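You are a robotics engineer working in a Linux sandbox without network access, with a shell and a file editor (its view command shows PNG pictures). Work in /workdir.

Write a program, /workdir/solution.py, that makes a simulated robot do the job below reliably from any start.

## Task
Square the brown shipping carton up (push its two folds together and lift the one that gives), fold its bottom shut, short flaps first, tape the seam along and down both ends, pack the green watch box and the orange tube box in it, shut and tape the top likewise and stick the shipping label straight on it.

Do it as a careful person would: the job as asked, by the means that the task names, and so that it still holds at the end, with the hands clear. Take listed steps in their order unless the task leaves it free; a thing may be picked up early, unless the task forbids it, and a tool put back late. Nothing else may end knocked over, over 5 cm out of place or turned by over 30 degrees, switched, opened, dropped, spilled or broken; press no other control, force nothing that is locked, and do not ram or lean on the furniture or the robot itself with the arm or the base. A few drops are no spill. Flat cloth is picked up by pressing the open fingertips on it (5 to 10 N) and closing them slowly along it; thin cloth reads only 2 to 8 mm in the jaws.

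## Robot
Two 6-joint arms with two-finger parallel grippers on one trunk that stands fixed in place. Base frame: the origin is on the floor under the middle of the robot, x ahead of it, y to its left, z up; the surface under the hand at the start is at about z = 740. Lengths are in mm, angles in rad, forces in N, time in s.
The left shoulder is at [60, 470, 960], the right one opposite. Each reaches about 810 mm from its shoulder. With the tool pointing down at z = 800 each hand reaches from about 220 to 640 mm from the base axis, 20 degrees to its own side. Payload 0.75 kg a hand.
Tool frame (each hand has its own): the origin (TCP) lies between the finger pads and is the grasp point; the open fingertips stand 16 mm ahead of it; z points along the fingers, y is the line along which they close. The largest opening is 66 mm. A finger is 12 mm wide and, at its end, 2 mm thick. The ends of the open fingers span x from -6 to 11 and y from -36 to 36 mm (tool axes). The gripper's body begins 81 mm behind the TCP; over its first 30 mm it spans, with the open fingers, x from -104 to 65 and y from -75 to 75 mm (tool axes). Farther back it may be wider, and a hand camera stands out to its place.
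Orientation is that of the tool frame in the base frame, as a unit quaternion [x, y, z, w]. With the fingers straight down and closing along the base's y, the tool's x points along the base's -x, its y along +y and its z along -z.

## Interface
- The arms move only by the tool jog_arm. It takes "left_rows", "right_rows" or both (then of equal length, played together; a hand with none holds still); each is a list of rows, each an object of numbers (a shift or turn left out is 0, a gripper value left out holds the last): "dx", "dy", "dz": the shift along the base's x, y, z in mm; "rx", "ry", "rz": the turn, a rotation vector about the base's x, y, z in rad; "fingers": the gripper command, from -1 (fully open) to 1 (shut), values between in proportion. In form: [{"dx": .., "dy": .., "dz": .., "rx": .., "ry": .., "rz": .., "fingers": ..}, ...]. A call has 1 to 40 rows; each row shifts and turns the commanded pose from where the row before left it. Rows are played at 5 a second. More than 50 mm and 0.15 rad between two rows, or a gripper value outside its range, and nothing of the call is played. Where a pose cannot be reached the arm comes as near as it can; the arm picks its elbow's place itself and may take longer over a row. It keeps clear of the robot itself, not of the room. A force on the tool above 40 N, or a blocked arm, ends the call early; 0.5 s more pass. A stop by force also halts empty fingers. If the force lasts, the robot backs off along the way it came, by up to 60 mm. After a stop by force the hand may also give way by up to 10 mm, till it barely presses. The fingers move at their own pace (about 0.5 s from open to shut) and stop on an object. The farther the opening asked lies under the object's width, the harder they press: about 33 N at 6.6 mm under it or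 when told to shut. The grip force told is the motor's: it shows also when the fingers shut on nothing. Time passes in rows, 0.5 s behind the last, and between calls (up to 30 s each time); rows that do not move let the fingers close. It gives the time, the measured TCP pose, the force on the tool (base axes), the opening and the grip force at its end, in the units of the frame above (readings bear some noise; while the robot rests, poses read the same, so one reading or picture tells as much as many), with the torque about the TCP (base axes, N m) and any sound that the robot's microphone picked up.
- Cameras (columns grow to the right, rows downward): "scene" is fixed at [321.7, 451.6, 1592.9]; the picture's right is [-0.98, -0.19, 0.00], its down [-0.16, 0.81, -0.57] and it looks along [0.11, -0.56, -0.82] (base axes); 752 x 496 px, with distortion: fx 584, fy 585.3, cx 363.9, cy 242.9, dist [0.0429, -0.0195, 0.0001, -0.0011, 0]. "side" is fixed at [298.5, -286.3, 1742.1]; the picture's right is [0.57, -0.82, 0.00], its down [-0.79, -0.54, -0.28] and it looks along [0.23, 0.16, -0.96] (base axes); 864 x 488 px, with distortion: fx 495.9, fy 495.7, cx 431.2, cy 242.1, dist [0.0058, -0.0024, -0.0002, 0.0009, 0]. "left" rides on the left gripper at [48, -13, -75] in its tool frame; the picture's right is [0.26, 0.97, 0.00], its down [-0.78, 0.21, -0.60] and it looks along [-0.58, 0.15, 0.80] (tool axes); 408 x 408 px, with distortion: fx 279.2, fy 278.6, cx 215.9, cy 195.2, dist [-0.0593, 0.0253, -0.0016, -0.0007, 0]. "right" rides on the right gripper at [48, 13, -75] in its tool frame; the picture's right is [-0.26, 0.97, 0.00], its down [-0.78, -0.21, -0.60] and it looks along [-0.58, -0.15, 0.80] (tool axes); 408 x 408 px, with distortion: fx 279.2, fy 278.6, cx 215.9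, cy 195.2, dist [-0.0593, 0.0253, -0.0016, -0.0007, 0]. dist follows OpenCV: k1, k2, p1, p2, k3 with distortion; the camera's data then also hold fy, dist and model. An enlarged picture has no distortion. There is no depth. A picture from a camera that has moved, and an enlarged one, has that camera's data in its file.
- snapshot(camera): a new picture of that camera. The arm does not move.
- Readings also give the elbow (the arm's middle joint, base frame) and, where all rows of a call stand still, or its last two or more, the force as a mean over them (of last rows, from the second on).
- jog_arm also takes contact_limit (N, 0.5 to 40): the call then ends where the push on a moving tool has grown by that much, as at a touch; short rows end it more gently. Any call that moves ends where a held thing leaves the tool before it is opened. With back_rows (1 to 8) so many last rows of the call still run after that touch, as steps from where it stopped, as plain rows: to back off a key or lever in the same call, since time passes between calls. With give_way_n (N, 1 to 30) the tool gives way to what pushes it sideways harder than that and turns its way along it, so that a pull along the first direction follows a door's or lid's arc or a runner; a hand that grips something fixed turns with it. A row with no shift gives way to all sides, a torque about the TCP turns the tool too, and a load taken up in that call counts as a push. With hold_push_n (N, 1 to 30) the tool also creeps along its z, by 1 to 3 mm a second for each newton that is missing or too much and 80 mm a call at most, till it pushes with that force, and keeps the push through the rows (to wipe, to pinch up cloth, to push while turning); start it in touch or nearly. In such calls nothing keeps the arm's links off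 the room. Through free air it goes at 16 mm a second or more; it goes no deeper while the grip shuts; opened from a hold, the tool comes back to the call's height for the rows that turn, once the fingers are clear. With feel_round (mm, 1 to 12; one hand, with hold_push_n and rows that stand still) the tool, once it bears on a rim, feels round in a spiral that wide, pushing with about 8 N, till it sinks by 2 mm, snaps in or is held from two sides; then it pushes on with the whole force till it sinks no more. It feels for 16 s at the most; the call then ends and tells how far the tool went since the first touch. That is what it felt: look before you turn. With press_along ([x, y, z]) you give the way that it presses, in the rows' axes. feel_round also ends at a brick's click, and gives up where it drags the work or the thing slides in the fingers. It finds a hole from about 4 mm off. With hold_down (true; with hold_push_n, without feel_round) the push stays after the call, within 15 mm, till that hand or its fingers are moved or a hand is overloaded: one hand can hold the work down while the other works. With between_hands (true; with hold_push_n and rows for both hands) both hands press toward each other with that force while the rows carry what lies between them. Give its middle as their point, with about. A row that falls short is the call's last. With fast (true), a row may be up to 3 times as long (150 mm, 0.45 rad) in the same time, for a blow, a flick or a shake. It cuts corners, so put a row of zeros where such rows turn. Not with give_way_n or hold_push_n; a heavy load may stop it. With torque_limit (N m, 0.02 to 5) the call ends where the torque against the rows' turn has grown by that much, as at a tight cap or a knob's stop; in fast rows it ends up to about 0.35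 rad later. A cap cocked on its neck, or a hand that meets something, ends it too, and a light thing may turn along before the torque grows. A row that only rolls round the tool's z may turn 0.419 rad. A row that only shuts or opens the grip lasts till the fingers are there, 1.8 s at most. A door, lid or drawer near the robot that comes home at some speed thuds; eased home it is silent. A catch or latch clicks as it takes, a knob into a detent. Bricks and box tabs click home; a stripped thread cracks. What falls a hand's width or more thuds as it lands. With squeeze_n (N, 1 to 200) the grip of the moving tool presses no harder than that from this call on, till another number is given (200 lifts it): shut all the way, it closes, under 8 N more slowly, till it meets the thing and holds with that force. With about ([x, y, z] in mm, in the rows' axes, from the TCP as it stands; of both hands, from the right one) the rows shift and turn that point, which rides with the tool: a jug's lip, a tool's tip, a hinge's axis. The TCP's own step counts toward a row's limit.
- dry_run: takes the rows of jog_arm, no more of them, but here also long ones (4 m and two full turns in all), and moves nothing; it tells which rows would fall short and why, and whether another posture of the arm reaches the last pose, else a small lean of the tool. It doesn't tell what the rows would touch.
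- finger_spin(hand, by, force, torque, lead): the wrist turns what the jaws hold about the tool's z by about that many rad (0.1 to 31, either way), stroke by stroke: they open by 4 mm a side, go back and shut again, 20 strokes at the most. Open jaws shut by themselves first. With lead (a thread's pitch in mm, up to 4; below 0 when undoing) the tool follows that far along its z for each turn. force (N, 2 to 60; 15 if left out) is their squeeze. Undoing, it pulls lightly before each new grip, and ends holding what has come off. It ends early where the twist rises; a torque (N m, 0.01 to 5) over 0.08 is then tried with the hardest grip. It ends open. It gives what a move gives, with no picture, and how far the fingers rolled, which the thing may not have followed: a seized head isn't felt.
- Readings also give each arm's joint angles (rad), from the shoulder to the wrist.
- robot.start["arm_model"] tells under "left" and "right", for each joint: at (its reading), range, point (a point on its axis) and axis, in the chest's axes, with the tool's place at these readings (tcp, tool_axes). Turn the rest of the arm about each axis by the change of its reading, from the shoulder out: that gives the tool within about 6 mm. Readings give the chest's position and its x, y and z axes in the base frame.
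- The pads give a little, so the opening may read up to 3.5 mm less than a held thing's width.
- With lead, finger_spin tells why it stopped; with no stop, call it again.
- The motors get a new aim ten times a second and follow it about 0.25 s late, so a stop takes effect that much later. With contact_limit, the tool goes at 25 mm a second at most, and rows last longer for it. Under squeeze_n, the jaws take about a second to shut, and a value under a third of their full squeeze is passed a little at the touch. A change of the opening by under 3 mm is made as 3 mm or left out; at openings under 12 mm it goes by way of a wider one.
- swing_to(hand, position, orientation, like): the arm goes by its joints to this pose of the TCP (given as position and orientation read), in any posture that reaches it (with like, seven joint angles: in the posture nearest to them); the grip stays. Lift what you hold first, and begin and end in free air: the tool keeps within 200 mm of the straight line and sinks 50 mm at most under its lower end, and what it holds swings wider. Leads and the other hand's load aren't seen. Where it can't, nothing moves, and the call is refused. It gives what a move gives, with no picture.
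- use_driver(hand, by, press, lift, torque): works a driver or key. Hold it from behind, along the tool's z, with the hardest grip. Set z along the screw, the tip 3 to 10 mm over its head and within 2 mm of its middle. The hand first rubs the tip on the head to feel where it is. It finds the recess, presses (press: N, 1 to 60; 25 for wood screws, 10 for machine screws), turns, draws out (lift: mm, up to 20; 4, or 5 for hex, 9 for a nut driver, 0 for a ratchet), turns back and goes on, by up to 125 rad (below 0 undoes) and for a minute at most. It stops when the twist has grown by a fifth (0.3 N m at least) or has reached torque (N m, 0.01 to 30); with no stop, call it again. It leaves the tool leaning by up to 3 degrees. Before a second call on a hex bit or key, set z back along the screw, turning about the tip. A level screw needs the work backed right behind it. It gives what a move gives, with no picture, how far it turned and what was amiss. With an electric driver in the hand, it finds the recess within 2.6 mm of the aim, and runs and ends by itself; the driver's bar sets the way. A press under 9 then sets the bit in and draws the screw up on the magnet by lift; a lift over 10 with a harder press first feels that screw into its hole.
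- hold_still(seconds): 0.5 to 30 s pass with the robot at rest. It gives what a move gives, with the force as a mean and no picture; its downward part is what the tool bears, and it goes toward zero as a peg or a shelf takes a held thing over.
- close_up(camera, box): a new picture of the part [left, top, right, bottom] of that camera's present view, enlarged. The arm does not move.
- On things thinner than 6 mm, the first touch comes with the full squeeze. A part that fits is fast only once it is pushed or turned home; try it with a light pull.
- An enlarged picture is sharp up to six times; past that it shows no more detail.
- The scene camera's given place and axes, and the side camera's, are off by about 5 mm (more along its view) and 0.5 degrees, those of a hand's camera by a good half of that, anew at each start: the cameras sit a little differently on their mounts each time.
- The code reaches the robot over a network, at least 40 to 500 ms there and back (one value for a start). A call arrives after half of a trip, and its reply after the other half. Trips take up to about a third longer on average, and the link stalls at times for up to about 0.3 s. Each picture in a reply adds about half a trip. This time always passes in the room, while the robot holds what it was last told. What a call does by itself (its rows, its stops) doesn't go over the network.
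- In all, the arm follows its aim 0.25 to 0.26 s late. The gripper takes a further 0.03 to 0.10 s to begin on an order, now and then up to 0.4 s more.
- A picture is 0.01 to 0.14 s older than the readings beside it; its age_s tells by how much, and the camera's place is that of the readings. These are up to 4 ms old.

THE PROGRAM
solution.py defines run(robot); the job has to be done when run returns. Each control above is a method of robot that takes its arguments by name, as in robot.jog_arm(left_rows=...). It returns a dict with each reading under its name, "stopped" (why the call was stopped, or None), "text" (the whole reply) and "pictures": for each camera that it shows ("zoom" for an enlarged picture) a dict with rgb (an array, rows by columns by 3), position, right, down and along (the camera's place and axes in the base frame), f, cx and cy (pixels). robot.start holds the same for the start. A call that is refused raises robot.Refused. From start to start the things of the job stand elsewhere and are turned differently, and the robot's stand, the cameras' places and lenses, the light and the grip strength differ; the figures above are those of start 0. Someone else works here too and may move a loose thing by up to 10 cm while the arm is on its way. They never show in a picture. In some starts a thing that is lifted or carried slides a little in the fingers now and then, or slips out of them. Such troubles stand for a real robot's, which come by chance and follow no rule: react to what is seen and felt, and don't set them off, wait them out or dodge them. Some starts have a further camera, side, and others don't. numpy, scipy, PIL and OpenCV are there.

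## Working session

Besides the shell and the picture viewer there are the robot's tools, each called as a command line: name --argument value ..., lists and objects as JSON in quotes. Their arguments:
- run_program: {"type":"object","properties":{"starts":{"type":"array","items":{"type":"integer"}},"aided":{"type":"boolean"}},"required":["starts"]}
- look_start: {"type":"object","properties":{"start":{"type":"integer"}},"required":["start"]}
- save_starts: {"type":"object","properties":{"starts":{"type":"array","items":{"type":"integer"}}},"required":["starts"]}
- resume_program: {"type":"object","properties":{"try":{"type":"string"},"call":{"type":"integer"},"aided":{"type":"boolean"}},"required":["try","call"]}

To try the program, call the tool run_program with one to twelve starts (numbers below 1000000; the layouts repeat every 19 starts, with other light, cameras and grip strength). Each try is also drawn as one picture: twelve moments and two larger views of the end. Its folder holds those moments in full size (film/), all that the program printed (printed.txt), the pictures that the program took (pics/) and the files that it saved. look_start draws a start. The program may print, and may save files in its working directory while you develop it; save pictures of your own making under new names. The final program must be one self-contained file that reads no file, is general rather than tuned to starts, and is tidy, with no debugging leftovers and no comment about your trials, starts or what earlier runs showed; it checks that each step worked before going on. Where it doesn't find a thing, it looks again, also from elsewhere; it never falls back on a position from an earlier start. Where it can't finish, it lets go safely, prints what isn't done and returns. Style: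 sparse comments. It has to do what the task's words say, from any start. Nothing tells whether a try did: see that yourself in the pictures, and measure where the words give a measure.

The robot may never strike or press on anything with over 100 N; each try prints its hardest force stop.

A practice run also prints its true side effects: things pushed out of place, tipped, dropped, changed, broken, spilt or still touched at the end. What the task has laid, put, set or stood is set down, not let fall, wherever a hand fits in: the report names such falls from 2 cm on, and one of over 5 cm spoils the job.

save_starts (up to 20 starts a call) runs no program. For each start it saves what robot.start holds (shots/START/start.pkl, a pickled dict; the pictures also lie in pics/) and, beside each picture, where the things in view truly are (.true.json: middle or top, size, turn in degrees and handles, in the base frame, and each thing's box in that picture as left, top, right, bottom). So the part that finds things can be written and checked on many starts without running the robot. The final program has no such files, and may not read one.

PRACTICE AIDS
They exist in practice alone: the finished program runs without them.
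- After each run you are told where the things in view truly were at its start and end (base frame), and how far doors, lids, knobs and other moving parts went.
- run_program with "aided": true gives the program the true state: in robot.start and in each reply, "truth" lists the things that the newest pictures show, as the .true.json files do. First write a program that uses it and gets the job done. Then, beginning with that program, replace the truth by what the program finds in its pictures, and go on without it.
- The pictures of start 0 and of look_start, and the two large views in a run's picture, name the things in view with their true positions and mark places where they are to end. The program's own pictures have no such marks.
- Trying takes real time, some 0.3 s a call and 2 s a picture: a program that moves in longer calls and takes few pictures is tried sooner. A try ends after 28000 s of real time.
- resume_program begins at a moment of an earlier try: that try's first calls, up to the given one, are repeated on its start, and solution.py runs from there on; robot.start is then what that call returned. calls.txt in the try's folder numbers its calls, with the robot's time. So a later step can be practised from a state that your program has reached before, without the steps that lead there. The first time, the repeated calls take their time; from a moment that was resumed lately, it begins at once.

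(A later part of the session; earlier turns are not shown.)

```bash
cd /workdir; ls; ls src dev; wc -l src/*
```

```text
__pycache__
dev
pics
runs
shots
solution.py
src
start0
v
dev:
base.py
cal1.py
cal2.py
cal3.py
dry1.py
ed.py
exp.py
exp_025.py
exp_052.py
exp_lib.py
exp_main.py
jl
k1.py
lag1.py
lag2.py
lag3.py
lag4.py
lag5.py
lag6.py
lg
mk.sh
mont.py
off.py
off2.py
scan1.py
scan2.py
scan3.py
scan4.py
scan5.py
sim.py
simall
top.py
vis1.py
vis2.py
xjob.py
xlib.py

src:
00_geometry.py
10_motion.py
20_body.py
25_things.py
28_sight.py
30_flat.py
50_hands.py
55_survey.py
60_square.py
65_shut.py
70_tape.py
75_pack.py
80_label.py
85_job.py
   119 src/00_geometry.py
   300 src/10_motion.py
   130 src/20_body.py
    72 src/25_things.py
   267 src/28_sight.py
   153 src/30_flat.py
    99 src/50_hands.py
   188 src/55_survey.py
   271 src/60_square.py
   139 src/65_shut.py
   150 src/70_tape.py
   235 src/75_pack.py
    76 src/80_label.py
    37 src/85_job.py
  2236 total
```

```bash
cd /workdir; cat src/00_geometry.py src/10_motion.py
```

```text
import copy
import functools
import math
import numpy as np
import cv2
from scipy.ndimage import map_coordinates
from scipy.optimize import least_squares
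from scipy.sparse.csgraph import dijkstra
from scipy.spatial.transform import Rotation

TABLE = 740.0
X, Y, Z = np.eye(3)
HANDS = ('left', 'right')
OPEN, SHUT = -1.0, 1.0
rad = math.radians


class Trouble(Exception):
    pass


def vec(*a):
    return np.array(a, float)


def norm(v):
    return float(np.linalg.norm(v))


def unit(v):
    return np.asarray(v, float) / norm(v)


def rot(v):
    return cv2.Rodrigues(np.asarray(v, float))[0]


def unrot(R):
    return Rotation.from_matrix(R).as_rotvec()


def rot_y(a):
    c, s = math.cos(a), math.sin(a)
    return np.array([[c, 0, s], [0, 1, 0], [-s, 0, c]])


def rot_z(a):
    c, s = math.cos(a), math.sin(a)
    return np.array([[c, -s, 0], [s, c, 0], [0, 0, 1]])


def wrap(a):
    return (a + math.pi) % (2 * math.pi) - math.pi


def frame(z, y):
    """Tool axes with the fingers along z, closing as nearly along y as they can."""
    z = unit(z)
    y = unit(np.asarray(y, float) - z * np.dot(y, z))
    return np.column_stack([np.cross(y, z), y, z])


def pointing(d, pitch):
    return unit(d) * math.cos(rad(pitch)) - Z * math.sin(rad(pitch))


def chisel(d, pitch, flip=1):
    """Tool axes that point along d, pitch degrees down, with one finger above the other."""
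    return frame(pointing(d, pitch), flip * pointing(d, pitch - 90))


def fork(d, pitch, flip=1):
    """Likewise with the fingers side by side; unflipped, the hand's camera is underneath."""
    return frame(pointing(d, pitch), flip * np.cross(Z, unit(d)))


def with_point(tip, P, R):
    """The pose that has this point of the tool at P."""
    return P - R @ tip, R


class Camera:
    def __init__(self, pic):
        self.rgb = pic.get('rgb')
        self.pos = np.array(pic['position'], float)
        u, _, v = np.linalg.svd(np.column_stack([pic['right'], pic['down'], pic['along']]))
        self.R = u @ v
        self.K = np.array([[pic['f'], 0, pic['cx']], [0, pic.get('fy', pic['f']), pic['cy']], [0, 0, 1.0]])
        self.dist = np.array(pic.get('dist', np.zeros(5)), float)

    def at(self, pos, R):
        c = Camera.__new__(Camera)
        c.__dict__.update(self.__dict__, pos=pos, R=R)
        return c

    def project(self, P):
        c = (np.asarray(P, float) - self.pos) @ self.R
        z = np.maximum(c[..., 2], 1e-3)
        x, y = np.clip(c[..., 0] / z, -3, 3), np.clip(c[..., 1] / z, -3, 3)
        k1, k2, p1, p2, k3 = self.dist
        r2 = np.minimum(x * x + y * y, 1.5)
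        s = 1 + r2 * (k1 + r2 * (k2 + r2 * k3))
        u = x * s + 2 * p1 * x * y + p2 * (r2 + 2 * x * x)
        v = y * s + p1 * (r2 + 2 * y * y) + 2 * p2 * x * y
        return np.stack([u * self.K[0, 0] + self.K[0, 2], v * self.K[1, 1] + self.K[1, 2]], -1)

    def rays(self, uv):
        uv = np.asarray(uv, float)
        n = cv2.undistortPoints(uv.reshape(-1, 1, 2), self.K, self.dist).reshape(-1, 2)
        d = np.c_[n, np.ones(len(n))] @ self.R.T
        return (d / np.linalg.norm(d, axis=1, keepdims=True)).reshape(uv.shape[:-1] + (3,))

    def on_level(self, uv, z):
        d = self.rays(uv)
        return self.pos + d * ((z - self.pos[2]) / d[..., 2])[..., None]

    def inside(self, uv, margin=0):
        h, w = self.rgb.shape[:2]
        return (uv.min(-1) >= margin) & (uv[..., 0] <= w - 1 - margin) & (uv[..., 1] <= h - 1 - margin)


class Arm:
    """One arm. Poses are true ones: the readings corrected by err, which the cameras find."""
    UPPER, FORE, HAND = vec(59.55, 0, 300), 300.0, 199.8
    LOW = vec(-3.05, -1.81, 0.035, -3.05, -1.83, -3.05)
    HIGH = vec(3.05, 1.22, 3.10, 3.05, 2.19, 3.05)
    STIFF = vec(80, 480, 400, 65, 85, 15) * 1000  # N mm a rad
    FRICTION = vec(1.7, 10.5, 5, 2.7, 3.3, 2) / 1000

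    def __init__(self, name, start):
        self.name = name
        self.side = side = 1 if name == 'left' else -1
        self.shoulder = np.array(start['chest position']) + vec(60, 470 * side, 0)
        self.sign = vec(-side, 1, 1, -side, 1, -side)
        self.err = np.zeros(17)  # joint offsets, base shift, base tilt, camera shift, camera turn
        self.slack = np.zeros(6)
        self.tip = np.zeros(3)  # the point of the tool that presses
        self.held = solids()
        self.weight = 0.0, np.zeros(3)  # of what it holds, and where that bears
        self.read(start)
        self.resync()
        if name in start.get('pictures', {}):
            self.lens = Camera(start['pictures'][name])
            p, R = self.chain(self.q)[:2]
            self.mount = R.T @ (self.lens.pos - p), R.T @ self.lens.R

    def read(self, reply):
        n = self.name
        q = np.array(reply[n + '_joint angles'])[[0, 1, 3, 4, 5, 6]]
        self.q = self.joints(np.array(reply[n + '_position']), Rotation.from_quat(reply[n + '_orientation']).as_matrix(), q)[0]
        if abs(self.q - q).max() > 0.02:
            self.q = q
        self.force = np.array(reply[n + '_force'])
        self.opening = reply[n + '_opening']

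    def resync(self):
        self.bias = np.zeros(6)
        self.aim = self.chain(self.q + self.sag(self.q) + self.FRICTION * self.slack)[:2]
        self.goal_q, self.load = self.q.copy(), np.zeros(3)

    def chain(self, q):
        a = q * self.sign
        R = rot_z(a[0]) @ rot_y(a[1])
        elbow = self.shoulder + R @ self.UPPER
        R = R @ rot_y(a[2])
        wrist = elbow + R[:, 2] * self.FORE
        R = R @ rot_z(a[3]) @ rot_y(a[4]) @ rot_z(a[5])
        return wrist + R[:, 2] * self.HAND, R, elbow, wrist

    def sag(self, q):
        p, R, elbow, wrist = self.chain(q)
        out = rot_z(q[0] * self.sign[0])[:, 0]
        hand = p + R @ vec(-15, 0, -100) - wrist
        moment = np.cross(hand, -Z) @ unit(wrist - elbow) * self.sign[3]
        return vec(0, -4 - 0.029 * (wrist - self.shoulder) @ out,
                   5.7 - 0.047 * (wrist - elbow) @ out - 0.033 * hand @ out, -0.067 * moment, 0, 0) / 1000

    def jacobian(self, q, tip):
        points = [p + R @ tip for p, R, _, _ in map(self.chain, q + np.vstack([np.zeros(6), 1e-4 * np.eye(6)]))]
        return (np.array(points[1:]) - points[0]).T / 1e-4

    def joints(self, p, R, near):
        """Joint angles for a pose, nearest to near, and the room left to their limits (rad)."""
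        d = p - R[:, 2] * self.HAND - self.shoulder
        upper, slant = norm(self.UPPER), math.atan2(self.UPPER[0], self.UPPER[2])
        c = (d @ d - upper ** 2 - self.FORE ** 2) / (2 * upper * self.FORE)
        bend = math.acos(min(1, max(-1, c)))
        a0 = math.atan2(d[1], d[0])
        a1 = math.atan2(math.hypot(d[0], d[1]), d[2]) - slant
        a1 -= math.atan2(self.FORE * math.sin(bend), upper + self.FORE * math.cos(bend))
        M = (rot_z(a0) @ rot_y(a1 + bend + slant)).T @ R
        both = [self.sign * vec(a0, a1, bend + slant, math.atan2(s * M[1, 2], s * M[0, 2]),
                                s * math.acos(min(1, max(-1, M[2, 2]))), math.atan2(s * M[2, 1], -s * M[2, 0]))
                for s in (1, -1)]
        q = min((near + wrap(q - near) for q in both), key=lambda q: abs(q - near).sum() + 2 * (q[4] * near[4] < 0))
        return q, min((q - self.LOW).min(), (self.HIGH - q).min(), 2 * (1 - c))

    def place(self, q, err=None):
        e = self.err if err is None else err
        p, R = self.chain(q + e[:6])[:2]
        B = rot([e[9], e[10], 0])
        return B @ (p - self.shoulder) + self.shoulder + e[6:9], B @ R

    def solve(self, p, R, near=None):
        e = self.err
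        B = rot([e[9], e[10], 0]).T
        near = self.goal_q if near is None else near
        q, room = self.joints(B @ (p - self.shoulder - e[6:9]) + self.shoulder, B @ R, near + e[:6])
        q = q - e[:6]
        return q, min(room, (q - self.LOW).min(), (self.HIGH - q).min())

    def shifted(self, q, d):
        """The posture with the TCP shifted by d and the wrist's joints as they are."""
        q, p = q.copy(), self.place(q)[0] + d
        for _ in range(6):
            q[:3] += np.linalg.solve(self.jacobian(q, 0 * Z)[:, :3], p - self.place(q)[0])
        return q

    def trace(self, poses, q):
        """Follows the poses from posture q: the least room to a limit or to a straight wrist (rad), and the last posture."""
        least = 1.0
        for (p0, R0), (p1, R1) in zip(poses[:1] + poses, poses):
            r = unrot(R1 @ R0.T)
            n = math.ceil(max(norm(p1 - p0) / 60, norm(r) / 0.25, 0.5))
            for t in np.arange(1, n + 1) / n:
                q, room = self.solve(p0 + t * (p1 - p0), rot(t * r) @ R0, q)
                least = min(least, room, abs(q[4] + self.err[4]) - 0.25, abs(q[4]) - 0.2)
        return least, q

    def posture(self, poses):
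        """The best posture in which to begin these poses, and its room."""
        q = self.solve(*poses[0], vec(0, 0.3, 1.3, 0, 1.2, 0))[0]
        other = self.solve(*poses[0], np.r_[q[:3], wrap(q[3] + math.pi), -q[4], wrap(q[5] + math.pi)])[0]
        tried = [(q, self.trace(poses, q)[0]) for q in (q, other)]
        return max(tried, key=lambda t: min(t[1], 0.12) - 0.04 * (t[0][4] < 0))

    def camera(self, q, err=None):
        e = self.err if err is None else err
        p, R = self.place(q, e)
        return p + R @ (self.mount[0] + e[11:14]), R @ rot(e[14:17]) @ self.mount[1]

    @property
    def pose(self):
        return self.place(self.q)

    @property
    def goal(self):
        return self.place(self.goal_q)

    @property
    def point(self):
        return self.pose[0] + self.pose[1] @ self.tip

    @property
    def lag(self):
        return self.goal[0] + self.goal[1] @ self.tip - self.point

    def more(self, axes=np.eye(3), most=20):
        """The load that would make up the tip's present lag along these axes."""
        A = np.atleast_2d(axes)
        J = self.jacobian(self.q, self.tip)
        f = self.load + A.T @ A @ np.linalg.inv(J / self.STIFF @ J.T + 0.2 * np.eye(3)) @ A.T @ A @ self.lag
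        along = A.T @ A @ f
        return f - along * max(0, 1 - most / max(norm(along), 1e-6))

    def lead(self, q, load):
        strain = sum(f @ self.jacobian(q, at) for f, at in ((load, self.tip), (self.weight[0] * Z, self.weight[1])) if f.any()) / self.STIFF
        return self.sag(q) + self.FRICTION * self.slack + strain

    def row(self, q, load):
        """The jog row that brings the joints to q, with their sag and friction made up for."""
        self.slack = np.clip(self.slack + (q - self.goal_q) / 0.002, -1, 1)
        self.bias *= math.exp(-abs(q - self.goal_q).max() / 0.5)
        p, R = self.chain(q + self.lead(q, load) + self.bias)[:2]
        d, r = p - self.aim[0], unrot(R @ self.aim[1].T)
        k = min(1, 49 / max(norm(d), 1), 0.147 / max(norm(r), 0.01))
        self.aim = self.aim[0] + k * d, rot(k * r) @ self.aim[1]
        self.goal_q, self.load = q, load
        return dict(zip(('dx', 'dy', 'dz', 'rx', 'ry', 'rz'), map(float, k * np.r_[d, r])))


class Rig:
    def __init__(self, robot):
        self.robot = robot
        self.arms = {h: Arm(h, robot.start) for h in HANDS}
        self.left, self.right = self.arms['left'], self.arms['right']
        self.fixed = {n: Camera(p) for n, p in robot.start.get('pictures', {}).items() if n not in HANDS}
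        self.fixed_err = {n: np.zeros(6) for n in self.fixed}
        self.sounds = []

    def heard(self, reply):
        self.sounds += [word for line in reply.get('text', '').split('\n') if line.startswith('heard') for word in ('rip', 'snap') if word in line]
        if 'left_position' in reply:
            for arm in self.arms.values():
                arm.read(reply)
        return reply

    def play(self, joints, grips=None, loads=None, ramp=3, **options):
        """joints: arm -> joint angles row by row; grips: arm -> gripper value; loads: arm -> force to press with."""
        n = max(map(len, joints.values()))
        share = np.minimum(1, np.arange(1, n + 1) / min(n, ramp))[:, None]
        loads = {arm: (loads or {}).get(arm, arm.load) for arm in joints}
        loads = {arm: f if np.ndim(f) == 2 else arm.load + share * (f - arm.load) for arm, f in loads.items()}
        for first in range(0, n, 40):
            rows = {}
            for arm, qs in joints.items():
                grip = np.broadcast_to((grips or {}).get(arm, np.nan), n)
                rows[arm.name + '_rows'] = [
                    dict(arm.row(qs[min(i, len(qs) - 1)], loads[arm][i]), **({} if np.isnan(grip[i]) else {'fingers': float(grip[i])}))
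                    for i in range(first, min(n, first + 40))]
            reply = self.heard(self.robot.jog_arm(**rows, **options))
            why = reply['stopped'] or ('out of reach' if 'out of reach' in reply['text'] else None)
            if why:
                for arm in self.arms.values():
                    if arm in joints or 'now the measured' in why:
                        arm.resync()
                return why
        return None

    def move(self, ways, grips=None, loads=None, step=30, turn=0.1, rest=0, **options):
        """ways: arm -> poses (p, R), joined by straight lines; the arms' lists run in step. A load is one force, or one a pose."""
        at, ends = {arm: arm.goal for arm in ways}, [0]
        joints = {arm: [arm.goal_q] for arm in ways}
        for i in range(max(map(len, ways.values()))):
            legs = {}
            for arm, way in ways.items():
                p, R = (old if new is None else new for old, new in zip(at[arm], way[min(i, len(way) - 1)]))
                legs[arm] = at[arm], p - at[arm][0], unrot(R @ at[arm][1].T)
                at[arm] = np.asarray(p, float), R
            n = max(math.ceil(max(norm(d) / step, norm(r) / turn, 0.01) - 1e-6) for _, d, r in legs.values())
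            for arm, ((p, R), d, r) in legs.items():
                for t in np.arange(1, n + 1) / n:
                    q, room = arm.solve(p + t * d, rot(t * r) @ R, joints[arm][-1])
                    if room < 0:
                        raise Trouble('the %s hand cannot reach %s' % (arm.name, np.round(p + t * d)))
                    joints[arm].append(q)
            ends.append(ends[-1] + n)
        rows = np.arange(1, ends[-1] + rest + 1)
        loads = {arm: f if np.ndim(f) == 1 else np.column_stack([np.interp(rows, ends, c) for c in np.vstack([arm.load, f]).T])
                 for arm, f in (loads or {}).items()}
        return self.play({arm: qs[1:] + qs[-1:] * rest for arm, qs in joints.items()}, grips, loads, **options)

    def go(self, arm, p=None, R=None, grip=None, **options):
        return self.move({arm: [(p, R)]}, None if grip is None else {arm: grip}, **options)

    def shift(self, arm, d, **options):
        return self.go(arm, arm.goal[0] + d, **options)

    def sweep(self, arm, way, grip=None):
        """way: joint angles, joined by straight lines in joint space."""
        grips, joints, q0 = None if grip is None else {arm: grip}, [], arm.goal_q

        def towards(a, b):
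            fine = [arm.chain(a + (b - a) * t)[:2] for t in np.linspace(0, 1, 9)]
            n = max(max(norm(v[0] - u[0]) / 38, norm(unrot(v[1] @ u[1].T)) / 0.125) for u, v in zip(fine, fine[1:]))
            n = max(1, math.ceil(max(8 * n, abs(b - a).max() / 0.2)))
            return [a + (b - a) * t for t in np.arange(1, n + 1) / n]

        for q1 in way:
            if q0[4] * q1[4] < 0:
                straight = q0 + (q1 - q0) * q0[4] / (q0[4] - q1[4])
                bent = vec(0, 0, 0, 0, math.copysign(0.22, q0[4]), 0)
                why = self.play({arm: joints + towards(q0, straight + bent)}, grips) or self.swing(arm, straight - bent)
                if why:
                    return why
                joints, q0 = [], straight - bent
            joints += towards(q0, q1)
            q0 = q1
        return self.play({arm: joints}, grips)

    def swing(self, arm, q):
        """Goes to q by the joints: the only way through the straight wrist."""
        arm.slack = np.clip(arm.slack + (q - arm.goal_q) / 0.002, -1, 1)
        aimed = q + arm.lead(q, arm.load) + arm.bias
        p, R = arm.chain(aimed)[:2]
        reply = self.heard(self.robot.swing_to(hand=arm.name, position=p.tolist(), orientation=Rotation.from_matrix(R).as_quat().tolist(),
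                                               like=np.insert(aimed, 2, 0).tolist()))
        arm.aim, arm.goal_q = (p, R), q
        if reply['stopped']:
            arm.resync()
        return reply['stopped']

    def settle(self, *arms, within=1.2, tries=3):
        """In free air: close in on the goal."""
        for _ in range(tries):
            off = [a for a in arms if norm(a.pose[0] - a.goal[0]) > within]
            if not off:
                break
            goals = {a: [a.goal_q] for a in off}
            for a in off:
                aimed = a.joints(*a.aim, a.q)[0]
                a.bias = aimed - a.q - a.lead(a.q, a.load)
                a.goal_q = a.q.copy()
            self.play(goals)

    def look(self, name):
        """A picture, with its camera at the true place."""
        cam = Camera(self.heard(self.robot.snapshot(camera=name))['pictures'][name])
        if name in HANDS:
            arm = self.arms[name]
            R = cam.R @ arm.mount[1].T
            cam.q = arm.joints(cam.pos - R @ arm.mount[0], R, arm.q)[0]
            return cam.at(*arm.camera(cam.q))
        return self.corrected(name, cam)

    def corrected(self, name, cam, err=None):
        e, given = self.fixed_err[name] if err is None else err, getattr(cam, 'given', cam)
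        cam = cam.at(given.pos + e[:3], rot(e[3:]) @ given.R)
        cam.given = given
        return cam

    def zoom(self, name, P, half):
        """An enlarged picture from a fixed camera of half mm around P."""
        cam = self.corrected(name, self.fixed[name])
        h, w = cam.rgb.shape[:2]
        s = min(half * cam.K[0, 0] / norm(P - cam.pos), h / 2)
        u, v = np.clip(cam.project(P), s, (w - s, h - s))
        box = [int(u - s), int(v - s), int(u + s), int(v + s)]
        return self.corrected(name, Camera(self.heard(self.robot.close_up(camera=name, box=box))['pictures']['zoom']))
```

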